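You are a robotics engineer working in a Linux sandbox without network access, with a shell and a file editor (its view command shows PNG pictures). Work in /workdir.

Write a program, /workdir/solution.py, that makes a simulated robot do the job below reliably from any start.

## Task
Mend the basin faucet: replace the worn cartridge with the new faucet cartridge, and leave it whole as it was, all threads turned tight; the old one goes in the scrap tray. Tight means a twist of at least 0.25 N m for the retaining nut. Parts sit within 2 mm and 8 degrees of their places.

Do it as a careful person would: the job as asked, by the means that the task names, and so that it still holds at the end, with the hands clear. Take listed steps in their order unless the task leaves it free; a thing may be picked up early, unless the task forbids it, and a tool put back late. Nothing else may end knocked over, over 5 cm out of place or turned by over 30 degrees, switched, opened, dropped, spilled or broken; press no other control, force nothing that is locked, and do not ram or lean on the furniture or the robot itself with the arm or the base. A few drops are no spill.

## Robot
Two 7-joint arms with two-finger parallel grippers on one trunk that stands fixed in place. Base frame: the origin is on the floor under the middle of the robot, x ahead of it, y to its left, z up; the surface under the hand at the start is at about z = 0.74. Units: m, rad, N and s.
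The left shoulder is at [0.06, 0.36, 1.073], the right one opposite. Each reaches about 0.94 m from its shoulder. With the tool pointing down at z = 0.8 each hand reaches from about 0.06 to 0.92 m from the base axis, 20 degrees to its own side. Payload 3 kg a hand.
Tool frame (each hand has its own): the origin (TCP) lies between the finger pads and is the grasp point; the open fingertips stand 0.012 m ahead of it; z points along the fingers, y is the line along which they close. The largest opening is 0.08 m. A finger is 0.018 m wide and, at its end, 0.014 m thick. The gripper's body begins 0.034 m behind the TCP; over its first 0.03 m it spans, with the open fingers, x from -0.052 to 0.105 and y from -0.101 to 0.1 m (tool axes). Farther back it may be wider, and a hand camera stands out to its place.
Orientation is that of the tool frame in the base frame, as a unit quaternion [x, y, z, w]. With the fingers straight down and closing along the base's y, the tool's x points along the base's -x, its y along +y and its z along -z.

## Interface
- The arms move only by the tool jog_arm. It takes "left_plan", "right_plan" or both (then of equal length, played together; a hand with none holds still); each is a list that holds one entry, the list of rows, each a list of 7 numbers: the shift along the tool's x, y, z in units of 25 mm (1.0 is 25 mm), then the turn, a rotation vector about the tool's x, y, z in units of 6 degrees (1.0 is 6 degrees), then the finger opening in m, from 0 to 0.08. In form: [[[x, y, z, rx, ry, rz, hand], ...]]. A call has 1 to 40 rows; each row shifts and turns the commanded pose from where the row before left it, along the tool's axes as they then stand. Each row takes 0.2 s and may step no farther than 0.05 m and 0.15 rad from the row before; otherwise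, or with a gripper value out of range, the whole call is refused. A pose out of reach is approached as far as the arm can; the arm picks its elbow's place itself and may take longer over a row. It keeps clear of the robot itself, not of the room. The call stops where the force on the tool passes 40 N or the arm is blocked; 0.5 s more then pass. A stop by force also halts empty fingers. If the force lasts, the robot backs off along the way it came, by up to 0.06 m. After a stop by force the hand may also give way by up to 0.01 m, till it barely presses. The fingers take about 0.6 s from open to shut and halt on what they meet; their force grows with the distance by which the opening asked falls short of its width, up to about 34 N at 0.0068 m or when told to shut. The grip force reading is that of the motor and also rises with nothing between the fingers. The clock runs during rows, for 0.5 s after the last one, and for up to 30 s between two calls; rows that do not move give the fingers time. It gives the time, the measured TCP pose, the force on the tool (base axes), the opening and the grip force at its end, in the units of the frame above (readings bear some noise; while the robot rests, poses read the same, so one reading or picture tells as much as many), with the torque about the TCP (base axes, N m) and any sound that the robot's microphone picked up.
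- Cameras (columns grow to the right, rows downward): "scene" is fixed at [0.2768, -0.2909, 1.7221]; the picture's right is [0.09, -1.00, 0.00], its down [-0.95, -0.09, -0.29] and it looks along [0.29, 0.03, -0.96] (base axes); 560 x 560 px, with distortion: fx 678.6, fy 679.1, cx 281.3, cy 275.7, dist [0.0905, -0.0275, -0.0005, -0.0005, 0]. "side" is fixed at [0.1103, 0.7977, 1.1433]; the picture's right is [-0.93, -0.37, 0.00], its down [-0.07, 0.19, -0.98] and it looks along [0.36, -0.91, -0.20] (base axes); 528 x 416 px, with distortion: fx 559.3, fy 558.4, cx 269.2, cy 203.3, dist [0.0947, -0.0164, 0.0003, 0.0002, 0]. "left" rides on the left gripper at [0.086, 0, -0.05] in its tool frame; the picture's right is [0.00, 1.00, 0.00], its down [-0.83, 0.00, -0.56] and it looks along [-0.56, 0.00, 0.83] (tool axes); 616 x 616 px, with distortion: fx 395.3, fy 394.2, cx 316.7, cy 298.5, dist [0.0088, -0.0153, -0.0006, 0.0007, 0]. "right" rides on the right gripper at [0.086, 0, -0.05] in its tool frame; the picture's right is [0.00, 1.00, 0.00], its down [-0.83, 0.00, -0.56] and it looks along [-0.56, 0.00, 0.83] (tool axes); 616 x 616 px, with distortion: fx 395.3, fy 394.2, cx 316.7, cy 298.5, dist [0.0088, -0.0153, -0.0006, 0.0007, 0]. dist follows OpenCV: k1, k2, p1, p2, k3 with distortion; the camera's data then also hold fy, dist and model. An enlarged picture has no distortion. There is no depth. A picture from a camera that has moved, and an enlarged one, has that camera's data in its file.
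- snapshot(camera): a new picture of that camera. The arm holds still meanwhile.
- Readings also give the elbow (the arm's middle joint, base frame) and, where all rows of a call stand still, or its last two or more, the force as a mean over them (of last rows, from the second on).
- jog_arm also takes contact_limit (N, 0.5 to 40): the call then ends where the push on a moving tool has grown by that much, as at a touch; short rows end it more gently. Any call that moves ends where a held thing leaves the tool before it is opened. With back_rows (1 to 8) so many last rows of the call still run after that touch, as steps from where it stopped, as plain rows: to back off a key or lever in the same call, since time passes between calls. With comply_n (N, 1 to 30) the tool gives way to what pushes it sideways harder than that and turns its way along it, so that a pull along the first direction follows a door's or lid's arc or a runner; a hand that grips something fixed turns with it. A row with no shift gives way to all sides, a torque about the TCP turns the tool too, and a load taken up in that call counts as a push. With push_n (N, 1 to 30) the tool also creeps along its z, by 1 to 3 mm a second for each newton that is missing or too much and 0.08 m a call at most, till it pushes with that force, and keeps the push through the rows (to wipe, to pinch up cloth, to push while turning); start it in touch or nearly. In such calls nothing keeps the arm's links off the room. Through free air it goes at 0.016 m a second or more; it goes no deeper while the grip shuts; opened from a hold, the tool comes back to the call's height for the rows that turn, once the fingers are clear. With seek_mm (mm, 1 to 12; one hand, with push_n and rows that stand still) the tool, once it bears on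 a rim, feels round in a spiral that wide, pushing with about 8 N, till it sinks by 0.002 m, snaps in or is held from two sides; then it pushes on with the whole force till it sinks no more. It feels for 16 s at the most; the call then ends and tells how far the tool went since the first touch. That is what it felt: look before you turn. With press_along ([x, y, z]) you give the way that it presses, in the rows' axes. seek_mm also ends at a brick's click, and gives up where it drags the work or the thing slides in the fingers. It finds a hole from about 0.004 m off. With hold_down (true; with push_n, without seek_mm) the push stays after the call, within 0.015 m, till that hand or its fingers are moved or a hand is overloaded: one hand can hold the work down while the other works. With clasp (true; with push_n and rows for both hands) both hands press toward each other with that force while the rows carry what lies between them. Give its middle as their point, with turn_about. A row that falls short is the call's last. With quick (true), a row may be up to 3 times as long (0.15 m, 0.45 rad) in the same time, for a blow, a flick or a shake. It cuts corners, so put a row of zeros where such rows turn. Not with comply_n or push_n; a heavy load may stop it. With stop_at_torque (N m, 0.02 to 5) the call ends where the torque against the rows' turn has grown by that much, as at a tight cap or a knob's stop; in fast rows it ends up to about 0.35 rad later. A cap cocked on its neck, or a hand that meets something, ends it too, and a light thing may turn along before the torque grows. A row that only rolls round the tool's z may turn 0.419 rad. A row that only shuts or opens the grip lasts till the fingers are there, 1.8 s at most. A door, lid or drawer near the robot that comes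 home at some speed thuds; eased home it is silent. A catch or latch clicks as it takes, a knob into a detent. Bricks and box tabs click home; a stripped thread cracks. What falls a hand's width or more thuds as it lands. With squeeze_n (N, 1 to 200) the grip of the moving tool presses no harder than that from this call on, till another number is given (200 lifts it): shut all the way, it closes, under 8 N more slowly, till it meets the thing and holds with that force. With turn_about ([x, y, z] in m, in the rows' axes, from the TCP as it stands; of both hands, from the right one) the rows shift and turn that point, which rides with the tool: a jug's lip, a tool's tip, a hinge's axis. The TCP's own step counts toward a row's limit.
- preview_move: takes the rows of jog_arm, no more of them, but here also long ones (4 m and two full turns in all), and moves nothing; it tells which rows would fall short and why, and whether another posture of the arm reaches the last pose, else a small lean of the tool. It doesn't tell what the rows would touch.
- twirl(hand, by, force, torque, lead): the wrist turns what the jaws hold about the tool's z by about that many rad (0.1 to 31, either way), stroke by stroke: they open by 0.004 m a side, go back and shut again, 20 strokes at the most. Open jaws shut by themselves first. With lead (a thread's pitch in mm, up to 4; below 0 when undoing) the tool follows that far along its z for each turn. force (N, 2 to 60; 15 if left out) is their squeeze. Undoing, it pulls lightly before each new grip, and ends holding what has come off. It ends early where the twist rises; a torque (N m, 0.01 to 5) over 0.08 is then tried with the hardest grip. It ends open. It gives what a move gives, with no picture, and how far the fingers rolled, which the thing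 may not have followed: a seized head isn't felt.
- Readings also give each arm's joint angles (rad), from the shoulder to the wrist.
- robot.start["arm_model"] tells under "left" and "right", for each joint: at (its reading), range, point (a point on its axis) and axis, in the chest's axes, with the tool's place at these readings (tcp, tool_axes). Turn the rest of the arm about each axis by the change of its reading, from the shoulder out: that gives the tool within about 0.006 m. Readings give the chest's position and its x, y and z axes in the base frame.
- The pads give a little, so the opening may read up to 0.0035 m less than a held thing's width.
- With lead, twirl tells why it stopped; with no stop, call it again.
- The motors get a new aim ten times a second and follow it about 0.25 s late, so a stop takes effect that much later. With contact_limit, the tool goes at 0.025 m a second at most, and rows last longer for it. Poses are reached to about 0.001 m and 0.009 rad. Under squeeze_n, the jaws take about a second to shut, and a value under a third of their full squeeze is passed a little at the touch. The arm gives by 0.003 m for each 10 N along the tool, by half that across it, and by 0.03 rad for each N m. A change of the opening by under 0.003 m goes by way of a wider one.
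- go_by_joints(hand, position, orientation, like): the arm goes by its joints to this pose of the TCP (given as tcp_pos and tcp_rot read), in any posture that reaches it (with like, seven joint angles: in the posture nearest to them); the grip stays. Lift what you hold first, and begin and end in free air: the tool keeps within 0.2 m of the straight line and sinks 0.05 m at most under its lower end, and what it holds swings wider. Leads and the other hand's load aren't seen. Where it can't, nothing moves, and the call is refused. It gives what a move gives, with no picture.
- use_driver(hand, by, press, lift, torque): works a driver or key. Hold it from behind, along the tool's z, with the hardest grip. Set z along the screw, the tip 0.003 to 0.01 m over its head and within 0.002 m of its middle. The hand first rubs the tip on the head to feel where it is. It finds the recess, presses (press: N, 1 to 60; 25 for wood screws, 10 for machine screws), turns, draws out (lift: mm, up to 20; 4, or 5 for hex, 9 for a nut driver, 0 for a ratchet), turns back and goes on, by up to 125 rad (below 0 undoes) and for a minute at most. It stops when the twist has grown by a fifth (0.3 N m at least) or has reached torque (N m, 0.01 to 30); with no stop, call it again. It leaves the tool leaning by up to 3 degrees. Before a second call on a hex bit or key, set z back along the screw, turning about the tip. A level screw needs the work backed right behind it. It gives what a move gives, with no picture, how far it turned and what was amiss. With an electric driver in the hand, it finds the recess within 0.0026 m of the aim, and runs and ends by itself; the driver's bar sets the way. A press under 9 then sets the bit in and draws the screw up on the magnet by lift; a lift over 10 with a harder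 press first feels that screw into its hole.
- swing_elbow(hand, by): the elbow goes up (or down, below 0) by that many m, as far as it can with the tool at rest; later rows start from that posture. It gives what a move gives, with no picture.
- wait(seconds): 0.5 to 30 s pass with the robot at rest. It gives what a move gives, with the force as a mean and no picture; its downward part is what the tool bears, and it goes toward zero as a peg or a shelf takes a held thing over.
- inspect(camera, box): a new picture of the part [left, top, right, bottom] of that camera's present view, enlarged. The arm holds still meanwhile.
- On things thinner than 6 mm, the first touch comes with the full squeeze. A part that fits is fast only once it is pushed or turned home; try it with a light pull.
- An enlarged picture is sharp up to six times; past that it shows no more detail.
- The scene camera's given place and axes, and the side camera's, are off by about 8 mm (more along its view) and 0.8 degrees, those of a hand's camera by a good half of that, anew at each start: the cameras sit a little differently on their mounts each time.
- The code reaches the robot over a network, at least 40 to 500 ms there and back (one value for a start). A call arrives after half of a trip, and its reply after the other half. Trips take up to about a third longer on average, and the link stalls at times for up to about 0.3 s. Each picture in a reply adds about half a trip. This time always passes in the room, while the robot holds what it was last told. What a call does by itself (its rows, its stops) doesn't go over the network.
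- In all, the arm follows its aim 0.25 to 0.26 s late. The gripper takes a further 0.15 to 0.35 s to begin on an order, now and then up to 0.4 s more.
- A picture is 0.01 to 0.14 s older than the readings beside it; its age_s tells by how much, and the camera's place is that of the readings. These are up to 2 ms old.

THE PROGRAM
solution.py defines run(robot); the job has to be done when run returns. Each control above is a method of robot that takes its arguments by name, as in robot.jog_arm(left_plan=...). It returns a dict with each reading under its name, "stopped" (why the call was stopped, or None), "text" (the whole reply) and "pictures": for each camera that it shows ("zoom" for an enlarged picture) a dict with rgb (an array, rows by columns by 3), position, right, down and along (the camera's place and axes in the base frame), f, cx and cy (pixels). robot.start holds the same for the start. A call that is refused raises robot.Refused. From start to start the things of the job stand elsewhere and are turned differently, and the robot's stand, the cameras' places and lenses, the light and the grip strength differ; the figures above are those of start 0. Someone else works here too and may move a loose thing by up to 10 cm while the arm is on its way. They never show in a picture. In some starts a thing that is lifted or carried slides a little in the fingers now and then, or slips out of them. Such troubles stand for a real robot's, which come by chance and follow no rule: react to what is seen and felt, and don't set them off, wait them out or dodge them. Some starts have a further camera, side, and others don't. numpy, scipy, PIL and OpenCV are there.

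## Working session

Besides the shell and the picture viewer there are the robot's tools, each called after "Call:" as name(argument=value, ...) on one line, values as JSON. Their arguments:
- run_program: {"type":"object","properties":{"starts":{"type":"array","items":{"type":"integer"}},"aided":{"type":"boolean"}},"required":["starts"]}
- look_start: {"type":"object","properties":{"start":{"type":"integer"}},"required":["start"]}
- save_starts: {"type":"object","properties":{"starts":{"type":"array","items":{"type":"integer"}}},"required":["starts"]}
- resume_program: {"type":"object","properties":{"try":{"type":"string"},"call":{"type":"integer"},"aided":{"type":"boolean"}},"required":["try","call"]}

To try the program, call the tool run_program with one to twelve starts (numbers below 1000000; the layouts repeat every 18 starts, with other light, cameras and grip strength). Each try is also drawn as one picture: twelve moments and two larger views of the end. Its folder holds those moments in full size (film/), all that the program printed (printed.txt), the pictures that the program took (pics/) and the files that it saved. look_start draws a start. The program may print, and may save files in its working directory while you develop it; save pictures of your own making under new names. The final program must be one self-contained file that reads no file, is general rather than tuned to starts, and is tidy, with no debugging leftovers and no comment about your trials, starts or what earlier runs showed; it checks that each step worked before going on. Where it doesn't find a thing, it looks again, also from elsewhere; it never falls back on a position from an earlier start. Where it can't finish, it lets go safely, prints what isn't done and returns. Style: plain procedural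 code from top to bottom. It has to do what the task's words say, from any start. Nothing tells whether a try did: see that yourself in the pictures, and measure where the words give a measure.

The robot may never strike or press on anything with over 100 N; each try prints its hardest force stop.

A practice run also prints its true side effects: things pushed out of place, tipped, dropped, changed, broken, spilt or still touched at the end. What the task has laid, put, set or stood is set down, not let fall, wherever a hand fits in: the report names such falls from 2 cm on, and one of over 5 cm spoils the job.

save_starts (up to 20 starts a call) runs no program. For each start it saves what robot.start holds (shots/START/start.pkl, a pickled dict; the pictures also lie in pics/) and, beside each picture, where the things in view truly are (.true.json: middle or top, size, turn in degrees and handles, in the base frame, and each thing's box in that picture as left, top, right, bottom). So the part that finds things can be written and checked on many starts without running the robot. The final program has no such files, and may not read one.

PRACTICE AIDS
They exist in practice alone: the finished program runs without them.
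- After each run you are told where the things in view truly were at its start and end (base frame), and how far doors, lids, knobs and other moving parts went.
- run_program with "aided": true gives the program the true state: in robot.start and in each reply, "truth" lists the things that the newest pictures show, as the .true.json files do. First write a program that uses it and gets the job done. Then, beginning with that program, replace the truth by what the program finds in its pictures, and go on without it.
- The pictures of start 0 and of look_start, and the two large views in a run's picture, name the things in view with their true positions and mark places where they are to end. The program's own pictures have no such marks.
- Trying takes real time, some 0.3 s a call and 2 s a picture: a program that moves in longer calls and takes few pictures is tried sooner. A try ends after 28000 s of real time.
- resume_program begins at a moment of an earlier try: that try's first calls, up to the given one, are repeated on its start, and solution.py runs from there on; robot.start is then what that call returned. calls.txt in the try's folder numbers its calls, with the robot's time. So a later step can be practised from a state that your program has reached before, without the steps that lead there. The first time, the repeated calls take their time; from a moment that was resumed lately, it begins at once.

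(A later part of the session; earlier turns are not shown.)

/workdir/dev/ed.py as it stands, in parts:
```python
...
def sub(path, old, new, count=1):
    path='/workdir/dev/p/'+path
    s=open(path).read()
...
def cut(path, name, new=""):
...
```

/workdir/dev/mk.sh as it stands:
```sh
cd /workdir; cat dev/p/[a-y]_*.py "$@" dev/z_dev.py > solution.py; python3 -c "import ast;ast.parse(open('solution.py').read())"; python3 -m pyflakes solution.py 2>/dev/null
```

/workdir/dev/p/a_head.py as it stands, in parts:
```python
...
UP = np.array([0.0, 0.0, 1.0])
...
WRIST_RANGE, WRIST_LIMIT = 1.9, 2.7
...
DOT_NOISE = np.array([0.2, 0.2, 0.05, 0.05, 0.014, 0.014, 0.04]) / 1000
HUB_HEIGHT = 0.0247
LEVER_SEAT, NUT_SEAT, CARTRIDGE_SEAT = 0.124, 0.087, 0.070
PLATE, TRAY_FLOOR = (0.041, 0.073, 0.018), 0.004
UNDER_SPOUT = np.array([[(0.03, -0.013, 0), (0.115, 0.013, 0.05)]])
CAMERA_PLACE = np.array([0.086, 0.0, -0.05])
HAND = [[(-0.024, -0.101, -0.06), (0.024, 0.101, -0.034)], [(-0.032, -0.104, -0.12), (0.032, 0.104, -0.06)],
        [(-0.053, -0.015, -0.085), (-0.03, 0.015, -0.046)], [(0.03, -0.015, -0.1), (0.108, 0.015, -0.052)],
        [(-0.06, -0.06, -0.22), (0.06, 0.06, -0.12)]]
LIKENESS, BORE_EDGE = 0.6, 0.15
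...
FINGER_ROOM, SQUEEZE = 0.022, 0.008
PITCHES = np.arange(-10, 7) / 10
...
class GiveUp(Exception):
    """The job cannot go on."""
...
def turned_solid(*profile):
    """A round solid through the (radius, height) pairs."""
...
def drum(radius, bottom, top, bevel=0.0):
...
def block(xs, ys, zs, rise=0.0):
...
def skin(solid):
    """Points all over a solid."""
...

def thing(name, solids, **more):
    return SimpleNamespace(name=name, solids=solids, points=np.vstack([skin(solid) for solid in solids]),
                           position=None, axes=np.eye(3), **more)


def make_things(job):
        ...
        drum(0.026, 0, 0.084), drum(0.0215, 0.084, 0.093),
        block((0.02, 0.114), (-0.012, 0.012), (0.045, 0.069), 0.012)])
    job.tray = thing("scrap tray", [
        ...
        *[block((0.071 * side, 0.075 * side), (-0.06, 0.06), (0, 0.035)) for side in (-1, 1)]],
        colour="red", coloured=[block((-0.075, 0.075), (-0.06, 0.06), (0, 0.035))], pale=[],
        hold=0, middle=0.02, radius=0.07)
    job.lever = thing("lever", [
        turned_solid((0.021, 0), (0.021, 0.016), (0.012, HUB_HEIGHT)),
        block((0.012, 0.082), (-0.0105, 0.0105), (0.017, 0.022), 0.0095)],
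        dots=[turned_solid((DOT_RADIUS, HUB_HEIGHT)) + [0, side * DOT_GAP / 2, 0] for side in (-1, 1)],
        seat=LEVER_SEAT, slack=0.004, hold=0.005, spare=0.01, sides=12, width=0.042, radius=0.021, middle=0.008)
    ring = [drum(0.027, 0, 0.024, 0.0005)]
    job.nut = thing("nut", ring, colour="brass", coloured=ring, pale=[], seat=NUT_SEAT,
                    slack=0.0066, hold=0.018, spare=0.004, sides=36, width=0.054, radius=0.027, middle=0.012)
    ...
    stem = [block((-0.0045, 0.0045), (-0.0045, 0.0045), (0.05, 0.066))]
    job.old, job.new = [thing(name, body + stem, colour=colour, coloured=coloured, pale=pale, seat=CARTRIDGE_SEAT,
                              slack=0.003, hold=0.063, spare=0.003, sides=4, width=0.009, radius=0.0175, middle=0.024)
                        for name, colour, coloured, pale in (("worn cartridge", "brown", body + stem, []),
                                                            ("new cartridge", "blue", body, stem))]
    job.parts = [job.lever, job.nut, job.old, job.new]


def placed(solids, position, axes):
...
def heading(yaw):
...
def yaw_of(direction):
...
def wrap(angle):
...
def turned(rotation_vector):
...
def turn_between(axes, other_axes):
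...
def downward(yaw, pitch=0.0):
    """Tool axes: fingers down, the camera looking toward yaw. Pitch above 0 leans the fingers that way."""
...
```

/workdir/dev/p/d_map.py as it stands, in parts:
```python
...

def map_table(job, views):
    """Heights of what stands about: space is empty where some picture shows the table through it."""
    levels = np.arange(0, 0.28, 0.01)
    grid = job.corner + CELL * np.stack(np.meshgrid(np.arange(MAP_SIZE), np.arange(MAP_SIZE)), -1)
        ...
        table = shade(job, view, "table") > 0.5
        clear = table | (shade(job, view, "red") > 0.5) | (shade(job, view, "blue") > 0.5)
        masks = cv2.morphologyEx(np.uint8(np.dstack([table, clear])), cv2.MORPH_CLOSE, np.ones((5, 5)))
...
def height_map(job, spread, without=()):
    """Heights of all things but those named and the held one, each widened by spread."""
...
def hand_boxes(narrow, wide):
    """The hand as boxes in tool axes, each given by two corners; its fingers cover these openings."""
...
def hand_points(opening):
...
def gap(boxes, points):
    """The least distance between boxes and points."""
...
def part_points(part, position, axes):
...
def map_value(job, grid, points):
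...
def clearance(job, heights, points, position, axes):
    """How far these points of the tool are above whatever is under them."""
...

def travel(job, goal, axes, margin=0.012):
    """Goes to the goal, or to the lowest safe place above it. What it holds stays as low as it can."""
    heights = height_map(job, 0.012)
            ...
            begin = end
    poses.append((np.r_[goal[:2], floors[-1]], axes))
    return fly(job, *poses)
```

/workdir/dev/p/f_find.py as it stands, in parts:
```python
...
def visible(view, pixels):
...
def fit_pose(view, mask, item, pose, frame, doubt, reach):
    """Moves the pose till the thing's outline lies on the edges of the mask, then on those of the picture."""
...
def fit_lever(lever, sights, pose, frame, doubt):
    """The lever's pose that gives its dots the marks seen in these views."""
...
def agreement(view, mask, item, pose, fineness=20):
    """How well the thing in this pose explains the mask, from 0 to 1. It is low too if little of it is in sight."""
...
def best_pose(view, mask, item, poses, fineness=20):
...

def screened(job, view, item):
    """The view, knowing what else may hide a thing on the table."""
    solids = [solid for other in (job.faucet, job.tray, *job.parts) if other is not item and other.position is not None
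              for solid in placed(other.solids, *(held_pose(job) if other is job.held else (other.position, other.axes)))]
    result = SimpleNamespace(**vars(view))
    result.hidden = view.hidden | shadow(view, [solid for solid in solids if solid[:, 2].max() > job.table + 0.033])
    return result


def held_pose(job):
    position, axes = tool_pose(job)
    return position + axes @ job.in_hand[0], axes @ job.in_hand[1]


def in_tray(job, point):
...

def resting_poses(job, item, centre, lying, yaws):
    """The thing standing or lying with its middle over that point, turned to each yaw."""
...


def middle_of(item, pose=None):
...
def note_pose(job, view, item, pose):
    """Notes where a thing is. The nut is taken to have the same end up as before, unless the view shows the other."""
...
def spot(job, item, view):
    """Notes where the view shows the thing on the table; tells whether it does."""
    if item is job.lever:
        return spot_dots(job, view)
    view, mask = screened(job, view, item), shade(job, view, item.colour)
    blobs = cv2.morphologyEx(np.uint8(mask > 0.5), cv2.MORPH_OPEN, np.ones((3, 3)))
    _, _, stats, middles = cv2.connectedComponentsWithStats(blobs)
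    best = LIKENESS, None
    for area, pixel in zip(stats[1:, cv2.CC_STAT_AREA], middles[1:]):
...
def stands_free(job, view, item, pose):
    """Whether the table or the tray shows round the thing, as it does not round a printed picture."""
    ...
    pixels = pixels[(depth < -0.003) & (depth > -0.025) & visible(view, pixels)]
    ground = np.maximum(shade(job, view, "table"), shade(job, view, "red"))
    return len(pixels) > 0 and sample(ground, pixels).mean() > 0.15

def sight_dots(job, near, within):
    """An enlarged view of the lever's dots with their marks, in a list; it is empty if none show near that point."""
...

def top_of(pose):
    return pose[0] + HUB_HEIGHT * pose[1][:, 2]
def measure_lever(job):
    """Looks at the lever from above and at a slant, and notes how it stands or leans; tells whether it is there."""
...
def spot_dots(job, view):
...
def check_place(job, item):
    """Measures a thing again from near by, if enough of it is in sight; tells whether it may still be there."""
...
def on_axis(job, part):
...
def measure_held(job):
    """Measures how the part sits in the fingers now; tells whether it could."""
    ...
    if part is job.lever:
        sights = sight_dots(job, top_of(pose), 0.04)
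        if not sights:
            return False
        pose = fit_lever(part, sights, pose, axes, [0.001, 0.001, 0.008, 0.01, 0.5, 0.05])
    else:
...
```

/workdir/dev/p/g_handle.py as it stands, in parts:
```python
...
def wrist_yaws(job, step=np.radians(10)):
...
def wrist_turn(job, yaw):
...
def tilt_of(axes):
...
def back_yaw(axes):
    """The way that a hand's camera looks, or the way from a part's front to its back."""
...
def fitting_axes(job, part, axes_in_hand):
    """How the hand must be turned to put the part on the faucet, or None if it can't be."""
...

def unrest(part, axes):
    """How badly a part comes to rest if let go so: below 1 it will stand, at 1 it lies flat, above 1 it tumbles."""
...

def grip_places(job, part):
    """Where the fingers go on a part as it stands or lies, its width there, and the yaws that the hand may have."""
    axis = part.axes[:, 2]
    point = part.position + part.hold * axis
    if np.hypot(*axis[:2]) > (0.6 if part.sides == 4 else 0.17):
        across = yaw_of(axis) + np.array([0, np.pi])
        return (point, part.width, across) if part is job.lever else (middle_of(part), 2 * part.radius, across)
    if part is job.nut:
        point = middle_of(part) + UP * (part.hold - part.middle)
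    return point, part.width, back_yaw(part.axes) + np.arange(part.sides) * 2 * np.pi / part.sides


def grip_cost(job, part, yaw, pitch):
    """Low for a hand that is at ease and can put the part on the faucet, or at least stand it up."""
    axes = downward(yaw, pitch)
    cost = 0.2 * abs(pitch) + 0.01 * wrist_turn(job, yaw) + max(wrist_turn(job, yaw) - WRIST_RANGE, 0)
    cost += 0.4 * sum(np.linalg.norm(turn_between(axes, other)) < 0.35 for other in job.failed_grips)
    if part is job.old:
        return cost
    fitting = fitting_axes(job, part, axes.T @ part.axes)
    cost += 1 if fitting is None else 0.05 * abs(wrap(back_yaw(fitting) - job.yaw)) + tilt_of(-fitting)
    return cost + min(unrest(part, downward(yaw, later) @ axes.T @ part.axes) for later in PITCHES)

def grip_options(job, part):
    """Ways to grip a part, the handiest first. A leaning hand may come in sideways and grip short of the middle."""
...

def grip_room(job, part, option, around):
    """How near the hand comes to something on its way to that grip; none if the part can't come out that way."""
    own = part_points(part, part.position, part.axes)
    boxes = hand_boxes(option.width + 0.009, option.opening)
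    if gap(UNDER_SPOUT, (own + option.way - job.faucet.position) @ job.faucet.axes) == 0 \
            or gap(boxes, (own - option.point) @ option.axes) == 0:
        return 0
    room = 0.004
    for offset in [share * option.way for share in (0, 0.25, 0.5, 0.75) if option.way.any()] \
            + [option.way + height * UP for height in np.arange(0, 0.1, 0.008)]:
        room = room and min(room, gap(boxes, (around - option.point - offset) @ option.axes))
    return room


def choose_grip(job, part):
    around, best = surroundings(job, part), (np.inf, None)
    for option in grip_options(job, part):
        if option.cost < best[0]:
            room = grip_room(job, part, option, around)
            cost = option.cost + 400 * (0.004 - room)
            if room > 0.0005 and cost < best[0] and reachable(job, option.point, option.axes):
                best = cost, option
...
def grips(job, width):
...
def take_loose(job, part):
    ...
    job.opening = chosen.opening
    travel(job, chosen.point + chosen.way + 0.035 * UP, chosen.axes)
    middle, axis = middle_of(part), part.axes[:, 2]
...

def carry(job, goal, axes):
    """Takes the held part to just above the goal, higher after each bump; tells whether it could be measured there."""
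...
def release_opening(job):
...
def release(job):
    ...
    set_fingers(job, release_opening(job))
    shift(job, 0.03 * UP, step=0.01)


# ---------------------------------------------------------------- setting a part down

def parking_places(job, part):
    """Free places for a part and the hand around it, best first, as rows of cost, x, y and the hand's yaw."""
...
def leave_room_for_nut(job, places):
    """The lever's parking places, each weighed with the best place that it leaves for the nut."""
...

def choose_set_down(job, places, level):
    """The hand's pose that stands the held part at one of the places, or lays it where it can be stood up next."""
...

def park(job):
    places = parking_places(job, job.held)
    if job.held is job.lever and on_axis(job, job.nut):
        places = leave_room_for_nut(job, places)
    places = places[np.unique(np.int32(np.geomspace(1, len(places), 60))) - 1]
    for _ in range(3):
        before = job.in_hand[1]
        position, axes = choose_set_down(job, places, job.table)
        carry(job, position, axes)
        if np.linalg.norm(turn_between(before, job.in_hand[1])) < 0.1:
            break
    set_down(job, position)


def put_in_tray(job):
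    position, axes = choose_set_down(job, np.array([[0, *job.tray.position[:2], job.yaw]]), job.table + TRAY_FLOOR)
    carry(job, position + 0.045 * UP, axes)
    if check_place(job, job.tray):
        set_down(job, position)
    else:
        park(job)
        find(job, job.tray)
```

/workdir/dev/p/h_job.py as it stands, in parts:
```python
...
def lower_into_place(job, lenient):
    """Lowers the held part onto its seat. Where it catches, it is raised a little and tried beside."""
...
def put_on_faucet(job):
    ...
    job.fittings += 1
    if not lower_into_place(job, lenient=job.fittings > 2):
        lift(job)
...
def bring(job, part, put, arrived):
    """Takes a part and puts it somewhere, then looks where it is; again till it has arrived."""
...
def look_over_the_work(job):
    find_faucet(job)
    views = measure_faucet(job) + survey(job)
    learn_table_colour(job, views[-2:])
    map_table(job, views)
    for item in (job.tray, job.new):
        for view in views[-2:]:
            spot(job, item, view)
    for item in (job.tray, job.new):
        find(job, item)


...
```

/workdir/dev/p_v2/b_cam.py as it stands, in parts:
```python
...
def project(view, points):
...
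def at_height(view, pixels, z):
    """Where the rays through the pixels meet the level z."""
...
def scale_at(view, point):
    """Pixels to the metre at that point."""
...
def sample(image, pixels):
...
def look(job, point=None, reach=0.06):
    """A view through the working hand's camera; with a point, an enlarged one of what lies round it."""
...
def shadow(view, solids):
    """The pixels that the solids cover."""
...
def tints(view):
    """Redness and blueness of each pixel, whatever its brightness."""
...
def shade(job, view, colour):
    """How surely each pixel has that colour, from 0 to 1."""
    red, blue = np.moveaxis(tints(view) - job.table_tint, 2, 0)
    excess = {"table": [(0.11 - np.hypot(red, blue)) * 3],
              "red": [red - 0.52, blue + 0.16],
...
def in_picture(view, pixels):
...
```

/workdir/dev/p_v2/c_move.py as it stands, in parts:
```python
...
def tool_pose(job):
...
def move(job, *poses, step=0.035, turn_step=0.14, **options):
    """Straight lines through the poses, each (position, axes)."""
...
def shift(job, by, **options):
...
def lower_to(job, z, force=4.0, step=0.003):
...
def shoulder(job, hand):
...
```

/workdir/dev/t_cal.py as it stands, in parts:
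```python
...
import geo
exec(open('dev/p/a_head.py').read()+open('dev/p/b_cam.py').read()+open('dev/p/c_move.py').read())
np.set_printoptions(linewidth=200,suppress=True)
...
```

Call:
run_program(starts=[6], aided=true)

```text
start 6: the program ran to its end; ended at 257 s after 91 calls; force stops 1, the hardest at 40 N; side effects: none; picture: runs/032_start6/film.png
truly, at the start (base frame, m): faucet cartridge middle [0.405, -0.22, 0.773], turned 171.0 degrees; retaining nut middle [0.54, -0.32, 0.839], turned -90.0 degrees; faucet lever middle [0.509, -0.32, 0.88], turned -90.0 degrees; worn cartridge middle [0.538, -0.32, 0.843], turned -90.0 degrees; scrap tray top [0.575, -0.13, 0.744], turned -87.0 degrees; number zero tile middle [0.425, 0.017, 0.789], turned -90.0 degrees; number three tile middle [0.425, 0.058, 0.789], turned -90.0 degrees; number nine tile middle [0.425, 0.099, 0.789], turned -90.0 degrees; number one tile middle [0.425, 0.14, 0.789], turned -90.0 degrees; oak number board middle [0.55, 0.14, 0.757], turned -90.0 degrees; number six tile middle [0.425, 0.181, 0.789], turned -90.0 degrees; scrap tray middle [0.575, -0.13, 0.757], turned -87.0 degrees; tile holder middle [0.425, 0.14, 0.754], turned -90.0 degrees; number zero tile middle [0.425, 0.222, 0.789], turned -90.0 degrees; measuring jug middle [0.12, -0.773, 1.02], turned 180.0 degrees
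truly, at the end (base frame, m): faucet cartridge middle [0.405, -0.22, 0.773], turned 171.0 degrees; retaining nut middle [0.54, -0.32, 0.839], turned -90.0 degrees; faucet lever middle [0.457, -0.436, 0.756], turned -21.0 degrees; worn cartridge middle [0.538, -0.32, 0.843], turned -90.0 degrees; scrap tray top [0.575, -0.13, 0.744], turned -87.0 degrees; number six tile middle [0.425, 0.181, 0.789], turned -90.0 degrees; number one tile middle [0.425, 0.14, 0.789], turned -90.0 degrees; number zero tile middle [0.425, 0.222, 0.789], turned -90.0 degrees; number nine tile middle [0.425, 0.099, 0.789], turned -90.0 degrees; number eight tile middle [0.425, 0.263, 0.789], turned -90.0 degrees; number three tile middle [0.425, 0.058, 0.789], turned -90.0 degrees; number zero tile middle [0.425, 0.017, 0.789], turned -90.0 degrees; tile holder middle [0.425, 0.14, 0.754], turned -90.0 degrees
True [-31.5  -0.3 -44.8]
True [-40.2  -0.2 -44.9]
True [-48.1   0.  -45.1]
True [-54.8   0.1 -44.6]
True [-60.2   0.2 -60.7]
True [-44.   22.4 -60.8]
True [-45.3 -21.9 -60.9]
True [-35.1  30.2 -57.8]
True [ 32.5  -0.5 -59.1]
True [ 40.3  -0.1 -59.3]
True [ 53.9   0.7 -76.9]
True [ 70.2   0.4 -70.8]
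True [ 85.   -0.  -53.7]
True [101.1  -0.5 -51.7]
True [107.9   0.1 -61.2]
True [116.1   0.8 -73.8]
False [ 48.8  23.2 -77.8]
True [ 90.   23.6 -74.3]
True [ 89.7 -24.2 -74.1]
```

```bash
cd /workdir; cat > dev/x_probe.py <<'E'


def mend_faucet(job):
    find_faucet(job)
    measure_faucet(job)
    job.opening = 0
    F, A = job.faucet.position, job.faucet.axes
    axes = downward(job.yaw + np.pi / 2)
    fly(job, (np.r_[job.aim[:2], F[2] + 0.2], axes), (F + A @ [0.115, 0, 0.2], axes), (F + A @ [0.115, 0, 0.115], axes))
    for x in (0.108, 0.116, 0.12, 0.124, 0.128, 0.132, 0.136, 0.14):
        move(job, (F + A @ [x, 0, 0.115], axes))
        t = lower_to(job, F[2] + 0.07, force=3, step=0.002)
        print(t, ((tool_pose(job)[0] - F) @ A * 1000 - [0, 0, 12]).round(1))
        shift(job, UP * (F[2] + 0.115 - job.aim[2]))
    axes = downward(job.yaw, 0.5)
    job.opening = 0.064
    fly(job, (F + A @ [0.16, 0, 0.13], job.aim_axes), (F + A @ [0.16, 0, 0.13], axes))
    for x in (0.13, 0.135, 0.14, 0.145, 0.15, 0.155):
        move(job, (F + A @ [0.16, 0, 0.05], axes), (F + A @ [x, 0, 0.05], axes))
        t = lower_to(job, F[2] + 0.017, force=3, step=0.002)
        p, R = tool_pose(job)
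        print(t, ((p - F) @ A * 1000).round(1), "bracket", ((p + R @ [-0.052, 0, -0.045] - F) @ A * 1000).round(1))
        shift(job, UP * (F[2] + 0.05 - job.aim[2]))
    move(job, (F + A @ [0.17, 0, 0.05], axes), (F + A @ [0.17, 0, 0.2], downward(job.yaw)))
    view = look(job)
E
sh dev/mk.sh dev/x_probe.py
```

```text
(no output)
```

Call:
run_program(starts=[6], aided=true)

```text
start 6: the program ran to its end; ended at 41 s after 22 calls; force stops 2, the hardest at 52 N; side effects: none; picture: runs/033_start6/film.png
truly, at the start (base frame, m): faucet cartridge middle [0.405, -0.22, 0.773], turned 171.0 degrees; retaining nut middle [0.54, -0.32, 0.839], turned -90.0 degrees; faucet lever middle [0.509, -0.32, 0.88], turned -90.0 degrees; worn cartridge middle [0.538, -0.32, 0.843], turned -90.0 degrees; scrap tray top [0.575, -0.13, 0.744], turned -87.0 degrees; number zero tile middle [0.425, 0.017, 0.789], turned -90.0 degrees; number three tile middle [0.425, 0.058, 0.789], turned -90.0 degrees; number nine tile middle [0.425, 0.099, 0.789], turned -90.0 degrees; number one tile middle [0.425, 0.14, 0.789], turned -90.0 degrees; oak number board middle [0.55, 0.14, 0.757], turned -90.0 degrees; number six tile middle [0.425, 0.181, 0.789], turned -90.0 degrees; scrap tray middle [0.575, -0.13, 0.757], turned -87.0 degrees; tile holder middle [0.425, 0.14, 0.754], turned -90.0 degrees; number zero tile middle [0.425, 0.222, 0.789], turned -90.0 degrees; measuring jug middle [0.12, -0.773, 1.02], turned 180.0 degrees
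truly, at the end (base frame, m): faucet cartridge middle [0.405, -0.22, 0.773], turned 171.0 degrees; retaining nut middle [0.54, -0.32, 0.839], turned -90.0 degrees; faucet lever middle [0.509, -0.32, 0.88], turned -90.0 degrees; worn cartridge middle [0.538, -0.32, 0.843], turned -90.0 degrees; scrap tray top [0.575, -0.13, 0.744], turned -87.0 degrees; number six tile middle [0.425, 0.181, 0.789], turned -90.0 degrees; number one tile middle [0.425, 0.14, 0.789], turned -90.0 degrees; number zero tile middle [0.425, 0.222, 0.789], turned -90.0 degrees; number nine tile middle [0.425, 0.099, 0.789], turned -90.0 degrees; number eight tile middle [0.425, 0.263, 0.789], turned -90.0 degrees; number three tile middle [0.425, 0.058, 0.789], turned -90.0 degrees; number zero tile middle [0.425, 0.017, 0.789], turned -90.0 degrees; tile holder middle [0.425, 0.14, 0.754], turned -90.0 degrees
Stopped: the arm was stopped on its way: stopped in row 23 (right hand): the force on the tool passed its limit at 40 N (the readings are from after the stop); the commanded pose is now the measured one
Not done: take the lever off; take the nut off; put the worn cartridge in the scrap tray; put the new cartridge in; screw the nut tight; press the lever on
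```

```bash
cd /workdir; python3 - <<'E'
s=open('dev/x_probe.py').read()
s=s.replace("""    measure_faucet(job)
""","""    views = measure_faucet(job) + survey(job)
    learn_table_colour(job, views[-2:])
    map_table(job, views)
    for item in (job.tray, job.new):
        for view in views[-2:]:
            spot(job, item, view)
    bring(job, job.lever, park, is_parked)
    shift(job, 0.1 * UP)
""").replace("axes = downward(job.yaw + np.pi / 2)","axes = downward(job.yaw)")
open('dev/x_probe.py','w').write(s)
E
sh dev/mk.sh dev/x_probe.py
```

```text
(no output)
```

Call:
run_program(starts=[3])

```text
start 3: the program ran to its end; ended at 218 s after 93 calls; force stops 1, the hardest at 40 N; side effects: none; picture: runs/034_start3/film.png
truly, at the start (base frame, m): faucet cartridge middle [0.535, -0.375, 0.773], turned -171.0 degrees; retaining nut middle [0.64, -0.32, 0.839], turned -90.0 degrees; faucet lever middle [0.609, -0.32, 0.88], turned -90.0 degrees; worn cartridge middle [0.638, -0.32, 0.843], turned -90.0 degrees; scrap tray top [0.643, -0.144, 0.744], turned 81.0 degrees; number zero tile middle [0.525, 0.017, 0.789], turned -90.0 degrees; number three tile middle [0.525, 0.058, 0.789], turned -90.0 degrees; number nine tile middle [0.525, 0.099, 0.789], turned -90.0 degrees; number one tile middle [0.525, 0.14, 0.789], turned -90.0 degrees; number six tile middle [0.525, 0.181, 0.789], turned -90.0 degrees; measuring jug middle [0.22, -0.773, 1.02], turned 180.0 degrees; tile holder middle [0.525, 0.14, 0.754], turned -90.0 degrees; number zero tile middle [0.525, 0.222, 0.789], turned -90.0 degrees; oak number board middle [0.65, 0.14, 0.757], turned -90.0 degrees; number eight tile middle [0.525, 0.263, 0.789], turned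 -90.0 degrees; scrap tray middle [0.643, -0.144, 0.757], turned 81.0 degrees
truly, at the end (base frame, m): faucet cartridge middle [0.535, -0.376, 0.773], turned -171.0 degrees; retaining nut middle [0.64, -0.32, 0.839], turned -90.0 degrees; faucet lever middle [0.487, -0.23, 0.756], turned -126.0 degrees; worn cartridge middle [0.638, -0.32, 0.843], turned -90.0 degrees; scrap tray top [0.643, -0.144, 0.744], turned 81.0 degrees; number six tile middle [0.525, 0.181, 0.789], turned -90.0 degrees; number one tile middle [0.525, 0.14, 0.789], turned -90.0 degrees; number zero tile middle [0.525, 0.222, 0.789], turned -90.0 degrees; number nine tile middle [0.525, 0.099, 0.789], turned -90.0 degrees; number eight tile middle [0.525, 0.263, 0.789], turned -90.0 degrees; number three tile middle [0.525, 0.058, 0.789], turned -90.0 degrees; number zero tile middle [0.525, 0.017, 0.789], turned -90.0 degrees; tile holder middle [0.525, 0.14, 0.754], turned -90.0 degrees
True [107.5  -0.3  88.4]
True [116.7   0.2  88.4]
True [119.3  -0.3  88.5]
True [124.2   0.1  88.4]
True [128.6   0.3  87.4]
True [132.1  -0.1  85.5]
True [135.4   0.1  81.5]
False [140.4  -0.   57.4]
True [129.3   0.3  45.3] bracket [105.3   0.2 109.7]
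True [134.9  -0.6  27.7] bracket [110.9  -0.5  92.1]
True [139.9   0.2  24.8] bracket [115.9   0.1  89.2]
True [144.8   0.8  22.3] bracket [120.8   0.9  86.7]
True [149.7  -0.5  18.3] bracket [125.7  -0.4  82.7]
False [154.5   0.3  18. ] bracket [130.1  -0.2  82.3]
```

```bash
cd /workdir; cp -r dev/p dev/p_v3; cat > /tmp/edit1.py <<'E'
exec(open('/workdir/dev/ed.py').read())
sub('a_head.py','(0.115, 0.013, 0.05)','(0.127, 0.013, 0.05)')
sub('a_head.py','block((0.02, 0.114), (-0.012, 0.012), (0.045, 0.069), 0.012)','block((0.02, 0.125), (-0.012, 0.012), (0.047, 0.076), 0.0135)')
sub('a_head.py','''        [(-0.053, -0.015, -0.085), (-0.03, 0.015, -0.046)], [(0.03, -0.015, -0.1), (0.108, 0.015, -0.052)],
        [(-0.06, -0.06, -0.22), (0.06, 0.06, -0.12)]]''','''        [(-0.053, -0.016, -0.085), (-0.03, 0.016, -0.045)], [(0.03, -0.016, -0.1), (0.112, 0.016, -0.06)],
        [(0.075, -0.016, -0.06), (0.1, 0.016, -0.05)], [(-0.06, -0.06, -0.22), (0.06, 0.06, -0.12)]]''')
sub('a_head.py','''def thing(name, solids, **more):
    return SimpleNamespace(name=name, solids=solids, points=np.vstack([skin(solid) for solid in solids]),
                           position=None, axes=np.eye(3), **more)
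''','''def thing(name, solids, stances=(), **more):
    """Stances are the ways it can rest on the table, each as a pitch and a roll."""
    return SimpleNamespace(name=name, solids=solids, points=np.vstack([skin(solid) for solid in solids]),
                           stances=[Rotation.from_euler("YX", stance).as_matrix() for stance in stances],
                           position=None, axes=np.eye(3), **more)
''')
sub('a_head.py','''        colour="red", coloured''','''        [(0, 0)], colour="red", coloured''')
sub('a_head.py','''    job.lever = thing("lever", [
        turned_solid((0.021, 0), (0.021, 0.016), (0.012, HUB_HEIGHT)),
        block((0.012, 0.082), (-0.0105, 0.0105), (0.017, 0.022), 0.0095)],
''','''    hub_and_handle = [turned_solid((0.021, 0), (0.021, 0.016), (0.012, HUB_HEIGHT)),
                      block((0.012, 0.082), (-HANDLE_WIDTH / 2, HANDLE_WIDTH / 2), (0.017, 0.022), 0.0095)]
    job.lever = thing(
        "lever", hub_and_handle, [(-0.07, np.pi), (0.13, np.pi / 2), (0.13, -np.pi / 2)],
        colour="other", coloured=hub_and_handle, pale=[],
''')
sub('a_head.py','HUB_HEIGHT = 0.0247','HUB_HEIGHT, HANDLE_WIDTH = 0.0247, 0.021')
sub('a_head.py','''    ring = [drum(0.027, 0, 0.024, 0.0005)]
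    job.nut = thing("nut", ring, colour''','''    ring, standing_or_lying = [drum(0.027, 0, 0.024, 0.0005)], [(0, 0), (-np.pi / 2, 0)]
    job.nut = thing("nut", ring, standing_or_lying, colour''')
sub('a_head.py','''    job.old, job.new = [thing(name, body + stem, colour=colour, coloured=coloured, pale=pale, seat=CARTRIDGE_SEAT,
                              slack=0.003, hold=0.063, spare=0.003, sides=4, width=0.009, radius=0.0175, middle=0.024)
                        for name, colour, coloured, pale in (("worn cartridge", "brown", body + stem, []),
                                                            ("new cartridge", "blue", body, stem))]
''','''    job.old, job.new = [
        thing(name, body + stem, standing_or_lying, colour=colour, coloured=coloured, pale=pale, seat=CARTRIDGE_SEAT,
              slack=0.003, hold=0.063, spare=0.003, sides=4, width=0.009, radius=0.0175, middle=0.024)
        for name, colour, coloured, pale in (("worn cartridge", "brown", body + stem, []),
                                            ("new cartridge", "blue", body, stem))]
''')
sub('b_cam.py','''    red, blue = np.moveaxis(tints(view) - job.table_tint, 2, 0)
''','''    if colour == "other":
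        return 1 - np.maximum(shade(job, view, "table"), shade(job, view, "red"))
    red, blue = np.moveaxis(tints(view) - job.table_tint, 2, 0)
''')
# moving
cut('c_move.py','fly','''
def glide(job, *poses):
    """A move through free air. With a part in hand it is slow and ends at a touch. Tells why it stopped, or None."""
    keep_elbow_in(job, [*poses, (poses[-1][0] - 0.04 * UP, poses[-1][1])])
    return move(job, *poses, step=0.015, contact_limit=8) if job.held else move(job, *poses)


def fly(job, *poses):
    stopped = glide(job, *poses)
    if stopped:
        raise GiveUp("the arm was stopped on its way: " + stopped)
''')
# map
sub('d_map.py','''def map_table(job, views):
    """Heights of what stands about: space is empty where some picture shows the table through it."""
''','''def small_blobs(job, view, item):
    """The patches of a thing's colour that lie wholly in the picture and are small enough to be that thing."""
    _, labels, stats, middles = cv2.connectedComponentsWithStats(np.uint8(shade(job, view, item.colour) > 0.5))
    whole = in_picture(view, stats[:, :2]) & in_picture(view, stats[:, :2] + stats[:, 2:4])
    sizes = stats[:, 2:4].max(1) / [scale_at(view, point) for point in at_height(view, middles, job.table + item.middle)]
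    return (whole & (sizes < 5 * item.radius))[labels]


def map_table(job, views):
    """Heights of what stands about: space is empty where some picture shows the table or the job's things through it."""
''')
sub('d_map.py','(shade(job, view, "blue") > 0.5)','small_blobs(job, view, job.new)')
cut('d_map.py','reachable','''
def wrist_has_room(job, position, axes):
    """Whether the wrist is well ahead of the shoulder there, and off what stands beside the robot."""
    wrist = position - 0.2 * axes[:, 2]
    return np.linalg.norm((wrist - shoulder(job, job.hand))[:2]) > 0.26 \\
        and (wrist - job.top) @ job.outward < max((position - job.top) @ job.outward + 0.03, 0.13)


def reachable(job, position, axes):
    row = np.r_[(position - job.aim) @ job.aim_axes / 0.025, turn_between(job.aim_axes, axes) / np.radians(6), job.opening]
    return wrist_has_room(job, position, axes) \\
        and "every row is in reach" in job.robot.preview_move(**{job.hand + "_plan": [[row.tolist()]]})["text"]
''')
sub('d_map.py','''def travel(job, goal, axes, margin=0.012):
    """Goes to the goal, or to the lowest safe place above it. What it holds stays as low as it can."""''','''def route(job, goal, axes, margin):
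    """The poses on the way to the goal, or to the lowest safe place above it. A held part stays as low as it can."""''')
sub('d_map.py','''    poses.append((np.r_[goal[:2], floors[-1]], axes))
    return fly(job, *poses)
''','''    return poses + [(np.r_[goal[:2], floors[-1]], axes)]


def travel(job, goal, axes):
    """Takes the hand to the goal or just above it, higher after each bump; tells whether a held part is measured there."""
    for margin in (0.018 if job.held else 0.012, 0.035, 0.06, 0.1):
        stopped = glide(job, *route(job, goal, axes, margin))
        if stopped:
            shift(job, 0.01 * UP, step=0.003, contact_limit=12)
        measured = bool(job.held) and measure_held(job)
        if not stopped:
            return measured
    raise GiveUp("the arm kept bumping into something: " + stopped)
''')
cut('g_handle.py','carry')
for f in ('g_handle.py','h_job.py'):
    s=open('/workdir/dev/p/'+f).read().replace('carry(job','travel(job'); open('/workdir/dev/p/'+f,'w').write(s)
# finding
cut('f_find.py','screened','''
def screened(job, view, item):
    """The view, knowing what else may hide a thing on the table or, for the colourless lever, be taken for it."""
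    others = [other for other in (job.faucet, job.tray, *job.parts) if other is not item and other.position is not None]
    result = SimpleNamespace(**vars(view))
    result.hidden = view.hidden | shadow(view, [
        solid for other in others
        for solid in placed(other.solids, *(held_pose(job) if other is job.held else (other.position, other.axes)))
        if solid[:, 2].max() > job.table + 0.033 or item is job.lever and other is not job.tray])
    if item is job.lever:
        ground = at_height(view, np.dstack(np.indices(view.hidden.shape)[::-1]), job.table)
        result.hidden |= map_value(job, (job.heights > 0) | (job.edge_distance < 0.008), ground)
    return result
''')
cut('f_find.py','resting_poses','''
def resting_poses(job, item, centre, stance, count):
    """The thing resting in that stance with its middle over that point, turned to so many yaws."""
    on_plate = (np.abs((centre - job.faucet.position) @ job.faucet.axes)[:2] < PLATE[:2]).all()
    level = job.table + (0 if item is job.tray else PLATE[2] if on_plate else TRAY_FLOOR * in_tray(job, centre))
    centre = np.r_[centre[:2], level + item.middle * stance[2, 2] - (item.points @ stance[2]).min()]
    all_axes = [turned(UP * yaw) @ stance for yaw in np.arange(count) * 2 * np.pi / count]
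    return [(centre - item.middle * axes[:, 2], axes) for axes in all_axes]
''')
cut('f_find.py','spot','''
def candidates(job, view, mask, item):
    """The thickest place of each patch of the mask that is near the faucet and of about the thing's size."""
    blobs = cv2.morphologyEx(np.uint8((mask > 0.5) & (view.hidden == 0)), cv2.MORPH_OPEN, np.ones((3, 3)))
    _, labels, stats, middles = cv2.connectedComponentsWithStats(blobs)
    depth = cv2.distanceTransform(blobs, cv2.DIST_L2, 5) if item is job.lever else blobs
    for label in range(1, len(stats)):
        scale = scale_at(view, at_height(view, middles[label], job.table + item.middle))
        if 0.25 < stats[label, cv2.CC_STAT_AREA] / np.pi / (item.radius * scale) ** 2 < 4:
            rows, columns = np.nonzero(labels == label)
            pixel = np.average(np.c_[columns, rows], axis=0, weights=depth[rows, columns] ** 6)
            centre = at_height(view, pixel, job.table + item.middle)
            offset = (centre - job.faucet.position) @ job.faucet.axes
            if offset[0] > -0.1 and np.linalg.norm(offset) < 0.45:
                yield centre


def spot(job, item, view):
    """Notes where the view shows the thing on the table; tells whether it does."""
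    if item is job.lever and spot_dots(job, view):
        return True
    view, mask = screened(job, view, item), shade(job, view, item.colour)
    best = LIKENESS, None
    for centre in candidates(job, view, mask, item):
        for stance in item.stances:
            guess = centre
            for count, fineness, reach in ((24, 12, 0.6 * item.radius), (36, 40, 0.25 * item.radius)):
                poses = resting_poses(job, item, guess, stance, count)
                pose = fit_pose(view, mask, item, best_pose(view, mask, item, poses, fineness), np.eye(3),
                                [0.03, 0.03, 0, 0, 0, 0.3], reach)
                guess = middle_of(item, pose)
            score = agreement(view, mask, item, pose) - 0.05 * (stance is not item.stances[0])
            if score > best[0] and stands_free(job, view, item, pose):
                best = score, pose
            if score > 0.88:
                break
    if best[1]:
        note_pose(job, view, item, best[1])
    return bool(best[1])
''')
sub('f_find.py','''    ground = np.maximum(shade(job, view, "table"), shade(job, view, "red"))
    return len(pixels) > 0 and sample(ground, pixels).mean() > 0.15''','''    return len(pixels) > 0 and sample(shade(job, view, "other"), pixels).mean() < 0.85''')
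sub('f_find.py','''                if measure_lever(job) if item is job.lever \\
                        else spot(job, item, look(job, middle_of(item), 2.5 * item.radius)):
                    return
''','''                if item is job.lever and shows_dots(item) and measure_lever(job):
                    return
                close = look(job, middle_of(item), 0.11 if item is job.lever else 2.5 * item.radius)
                if spot(job, item, close):
                    return
''')
sub('f_find.py','''def top_of(pose):''','''def shows_dots(lever):
    return tilt_of(lever.axes) < 1.2


def top_of(pose):''')
sub('f_find.py','''    if item is job.lever:
        sights = sight_dots(job, top_of(pose), 0.01)
''','''    if item is job.lever:
        view = screened(job, look(job), item)
        if not shows_dots(item) or not visible(view, project(view, [top_of(pose)])).all():
            return True
        sights = sight_dots(job, top_of(pose), 0.01)
''')
sub('f_find.py','''        sights = sight_dots(job, top_of(pose), 0.04)
        if not sights:
            return False
        pose = fit_lever(part''','''        sights = shows_dots(part) and sight_dots(job, top_of(pose), 0.04)
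        if not sights:
            return False
        pose = fit_lever(part''')
# grips
cut('g_handle.py','unrest','''
def unrest(job, part, axes):
    """How badly a part comes to rest if let go so: below 1 it will stand, at 1 it lies flat, above 1 it tumbles."""
    tilt = tilt_of(axes)
    if tilt < 0.7 * np.arctan2(part.radius, part.middle):
        return tilt
    height = part.middle * axes[2, 2] - (part.points @ axes[2]).min()
    return 1 + abs(tilt - np.pi / 2) + 30 * max(height - part.radius, 0) + 2 * abs(axes[2, 0]) * (part is job.lever)
''')
s=open('/workdir/dev/p/g_handle.py').read().replace('unrest(part,','unrest(job, part,'); open('/workdir/dev/p/g_handle.py','w').write(s)
cut('g_handle.py','grip_places','''
def grip_places(job, part):
    """Where the fingers can go on a part as it stands or lies: each point with the width there and the hand's yaws."""
    axis, both_ways = part.axes[:, 2], np.array([0, np.pi])
    point, width = part.position + part.hold * axis, part.width
    yaws = back_yaw(part.axes) + np.arange(part.sides) * 2 * np.pi / part.sides
    if np.hypot(*axis[:2]) > (0.6 if part.sides == 4 else 0.17):
        yaws = yaw_of(axis) + both_ways
        if part is not job.lever:
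            point, width = middle_of(part), 2 * part.radius
    elif part is job.nut:
        point = middle_of(part) + UP * (part.hold - part.middle)
    places = [(point, width, yaws)]
    if part is job.lever and abs(part.axes[2, 1]) < 0.5:
        places += [(part.position + part.axes @ on_handle, HANDLE_WIDTH, yaw_of(part.axes[:, 0]) + both_ways)
                   for on_handle in ((0.04, 0, 0.023), (0.068, 0, 0.027))]
    return places
''')
sub('g_handle.py','''def grip_cost(job, part, yaw, pitch):''','''def grip_cost(job, part, width, yaw, pitch):''')
sub('g_handle.py','''    fitting = fitting_axes(job, part, axes.T @ part.axes)
''','''    fitting = fitting_axes(job, part, axes.T @ part.axes) if width == part.width else None
''')
cut('g_handle.py','grip_options','''
def grip_options(job, part, point, width, yaws):
    """Ways to grip a part at one place. A leaning hand may come in sideways and grip short of the middle."""
    level, hand = part_points(part, part.position, part.axes)[:, 2].min(), hand_points(width)
    off_middle = np.linalg.norm((point - middle_of(part))[:2])
    for yaw, pitch in product(yaws, PITCHES):
        axes, back = downward(yaw, pitch), -np.sign(pitch) * heading(yaw)
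        least_rise = max(level + 0.0015 - point[2] - (hand @ axes[2]).min(), 0)
        most_rise = part.spare + 0.007 * abs(pitch)
        if least_rise > most_rise or wrist_turn(job, yaw) > WRIST_LIMIT:
            continue
        cost, approaches = grip_cost(job, part, width, yaw, pitch) + 2 * off_middle, [(0, 0 * UP)]
        if abs(pitch) > 0.25:
            approaches += [(short * width / 2, 0.014 * UP + 0.06 * back) for short in (0, 0.3, 0.55)]
        for (short, way), rise, room in product(approaches, np.linspace(least_rise, most_rise, 3), (FINGER_ROOM, 0.011)):
            yield SimpleNamespace(cost=cost + 10 * rise + 40 * short + 0.3 * way.any() + 30 * (FINGER_ROOM - room),
                                  point=point + rise * UP + short * back, axes=axes, width=width,
                                  opening=width + room, way=way)
''')
cut('g_handle.py','grip_room','''
def grip_room(job, part, option, around):
    """How near the hand comes to something on its way to that grip; none if the part can't come out that way."""
    own = part_points(part, part.position, part.axes)
    if gap(UNDER_SPOUT, (own + option.way - job.faucet.position) @ job.faucet.axes) == 0:
        return 0
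    boxes = hand_boxes(option.width + 0.009, option.opening)
    offsets = [share * option.way for share in (0, 0.25, 0.5, 0.75) if option.way.any()] \\
        + [option.way + height * UP for height in np.arange(0, 0.1, 0.008)]
    room = 0.004
    for (points, weight), offset in product(((own, 4 if part.sides == 4 else 1.3), (around, 1)), offsets):
        room = room and min(room, weight * gap(boxes, (points - option.point - offset) @ option.axes))
    return room
''')
sub('g_handle.py','''    for option in grip_options(job, part):
        if option''','''    options = [option for place in grip_places(job, part) for option in grip_options(job, part, *place)]
    for option in sorted(options, key=lambda option: option.cost):
        if option''')
sub('g_handle.py','''    shift(job, 0.03 * UP, step=0.01)


# ---------------------------------------------------------------- setting''','''    shift(job, -0.045 * job.aim_axes[:, 2], step=0.01)


# ---------------------------------------------------------------- setting''')
cut('g_handle.py','choose_set_down','''
def righting_yaw(job, axes):
    """The hand's yaw for the next quarter turn of a part that lies so, or None if it will stand."""
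    if axes[2, 2] > 0.6:
        return None
    if axes[2, 2] > -0.7:
        return yaw_of(-axes[:, 2])
    return min(yaw_of(axes[:, 1]) + np.array([0, np.pi]), key=lambda yaw: wrist_turn(job, yaw))


def choose_set_down(job, places, level):
    """The hand's pose that stands the held part at one of the places, or lays it where it can be stood up next."""
    part, options = job.held, []
    hand, body = hand_points(release_opening(job)), part_points(part, *job.in_hand)
    points = np.vstack([hand, body])
    for pitch in PITCHES:
        lowest = (points @ downward(0, pitch)[2]).min()
        fall = (body @ downward(0, pitch)[2]).min() - lowest
        rest = abs(pitch) if part is job.old else unrest(job, part, downward(0, pitch) @ job.in_hand[1])
        for yaw in wrist_yaws(job) if fall < 0.012 else ():
            axes = downward(yaw, pitch)
            part_axes, middle = axes @ job.in_hand[1], axes @ middle_of(part, job.in_hand)
            next_yaw = None if part is job.old else righting_yaw(job, part_axes)
            turns = np.abs(wrap((yaw if part is job.nut else back_yaw(part_axes)) - places[:, 3]))
            costs = places[:, 0] + rest + 10 * fall + 0.1 * (turns if next_yaw is None else wrist_turn(job, next_yaw))
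            options += [(cost, np.r_[place[1:3] - middle[:2], level - lowest], axes, place, next_yaw)
                        for cost, place in zip(costs, places)]
    heights = height_map(job, 0.007)
    for _, position, axes, place, next_yaw in sorted(options, key=lambda option: option[0]):
        if next_yaw is not None:
            next_grip = np.r_[place[1:3], level + 0.025], downward(next_yaw, 0.5)
            if not wrist_has_room(job, *next_grip) or clearance(job, heights, hand, *next_grip) < 0:
                continue
        if clearance(job, heights, points, position, axes) > -0.001 and reachable(job, position, axes):
            return position, axes
    raise GiveUp("no way was found to set the " + job.held.name + " down")
''')
cut('g_handle.py','set_down','''
def set_down(job, level):
    """Lowers the held part till it stands or the hand all but does, and lets go of it; tells whether it got so low."""
    hand_down, part_down = [level - (points @ job.aim_axes[2]).min()
                            for points in (hand_points(release_opening(job)), part_points(job.held, *job.in_hand))]
    touched = lower_to(job, max(hand_down + 0.001, part_down - 0.015), step=0.002)
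    if job.aim[2] > part_down + 0.018 or not touched and job.aim[2] > hand_down + 0.003:
        shift(job, 0.02 * UP, step=0.005)
        return False
    if job.held is job.lever and held_pose(job)[1][2, 0] < -0.2:
        lower_to(job, hand_down + 0.001, force=14, step=0.002)
    release(job)
    return True
''')
cut('g_handle.py','park','''
def park(job):
    places = parking_places(job, job.held)
    if job.held is job.lever and on_axis(job, job.nut):
        places = leave_room_for_nut(job, places)
    places = places[np.unique(np.int32(np.geomspace(1, len(places), 60))) - 1]
    for _ in range(6):
        before = job.in_hand[1]
        position, axes = choose_set_down(job, places, job.table)
        travel(job, position, axes)
        if np.linalg.norm(turn_between(before, job.in_hand[1])) < 0.1:
            if set_down(job, job.table):
                return
            places = places[np.linalg.norm(places[:, 1:3] - position[:2], axis=1) > 0.05]
    raise GiveUp("the " + job.held.name + " could not be set down")
''')
sub('g_handle.py','''    if check_place(job, job.tray):
        set_down(job, position)
    else:
''','''    if not (check_place(job, job.tray) and set_down(job, job.table + TRAY_FLOOR)):
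''')
sub('h_job.py','''    if not lower_into_place(job, lenient=job.fittings > 2):''','''    if not grips(job, part.width) or not lower_into_place(job, lenient=job.fittings > 2):''')
E
python3 /tmp/edit1.py && sed -i 's/^_trace("travel".*/_trace("glide", lambda r, *a: "BUMP " + r[30:110] if r else None)\n_trace("set_down", lambda r, *a: None if r else "FAILED")/' dev/z_dev.py && sh dev/mk.sh; cat dev/t_grip.py
```

```text
exec(open('/workdir/dev/ds.py').read())
import time
def setup(run,i):
    S,J=load_run(run); s=[s for s in S if s.i==i][0]; job=job_of(J,s)
    fa=job.faucet; tmp=SimpleNamespace(); make_things(tmp); fa.points=tmp.faucet.points
    job.robot=SimpleNamespace(preview_move=lambda **k:{"text":"every row is in reach"}); job.failed_grips=[]
    return job
def put(job,part,x,y,rot=(0,0,0),yaw=0,level=0):
    a=job.faucet.axes@turned(UP*yaw)@turned(np.array(rot,float))
    low=(part.points@a.T)[:,2].min()
    m=job.faucet.position+job.faucet.axes@[x/1000,y/1000,0]
    p=m-part.middle*a[:,2]; p[2]=job.table+level-low
    part.position,part.axes=p,a
def tell(job,part,tag):
    t=time.time()
    try:
        o=choose_grip(job,part)
        pitch=np.degrees(np.arcsin(o.axes[:,2]@heading(back_yaw(o.axes))))
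        s="yaw %.0f pitch %.0f way %s open %.3f z %.4f cost %.2f room %.4f"%(np.degrees(back_yaw(o.axes)),pitch,o.way.round(3),o.opening-o.width,o.point[2]-job.table,o.cost,grip_room(job,part,o,surroundings(job,part)))
        t1=time.time()-t
        if o.cost>0.9:
            job.held,job.in_hand=part,(o.axes.T@(part.position-o.point),o.axes.T@part.axes)
            job.last=dict(job.last); job.last[job.hand+'_grip_width']=o.width
            places=parking_places(job,part); places = places[np.unique(np.int32(np.geomspace(1, len(places), 60))) - 1]
            p,a=choose_set_down(job,places,job.table); job.held=None
            s+=" | down %s yaw %.0f pitch %.0f -> tilt %.0f"%(((p-job.faucet.position)@job.faucet.axes).round(3),np.degrees(back_yaw(a)),np.degrees(np.arcsin(a[:,2]@heading(back_yaw(a)))),np.degrees(tilt_of(a@job.in_hand[1])))
    except GiveUp as e: s=str(e); t1=0; job.held=None
    print(tag,s,"%.1fs %.1fs"%(t1,time.time()-t))
if __name__=="__main__":
    job=setup('runs/026_start2',153); print([len(p.points) for p in job.parts+[job.tray,job.faucet]],len(hand_points(0.05)))
    n=job.nut
    for x,y in ((152,72),(101,4),(92,-67),(120,0),(80,0),(70,0),(70,-30),(70,-50),(0,-102)):
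        put(job,n,x,y); tell(job,n,"nut %d %d"%(x,y))
    put(job,n,160,-60,(np.pi,0,0)); tell(job,n,"nut flipped")
    for yaw in (0,1,2,3): put(job,n,160,-60,(0,np.pi/2,0),yaw); tell(job,n,"nut lying %d"%yaw)
    put(job,n,152,72)
    L=job.lever; tell(job,L,"lever"); keep=L.position,L.axes
    for tag,rot in (("flipped",(0,np.radians(172),0)),("side",(np.pi/2,0,0)),("side2",(-np.pi/2,0,0))):
        for yaw in (0,2): put(job,L,130,-100,rot,yaw); tell(job,L,"lever %s %d"%(tag,yaw))
    put(job,L,100,0,yaw=0); tell(job,L,"lever under spout")
    put(job,L,100,-50,yaw=1.57); tell(job,L,"lever handle under spout")
    L.position,L.axes=keep
    c=job.new
    put(job,c,160,-60); tell(job,c,"new")
    put(job,c,100,-32); tell(job,c,"new by spout")
    for yaw in (0,1,2,3): put(job,c,160,-60,(0,np.pi/2,0),yaw,-0.003); tell(job,c,"new lying %d"%yaw)
```

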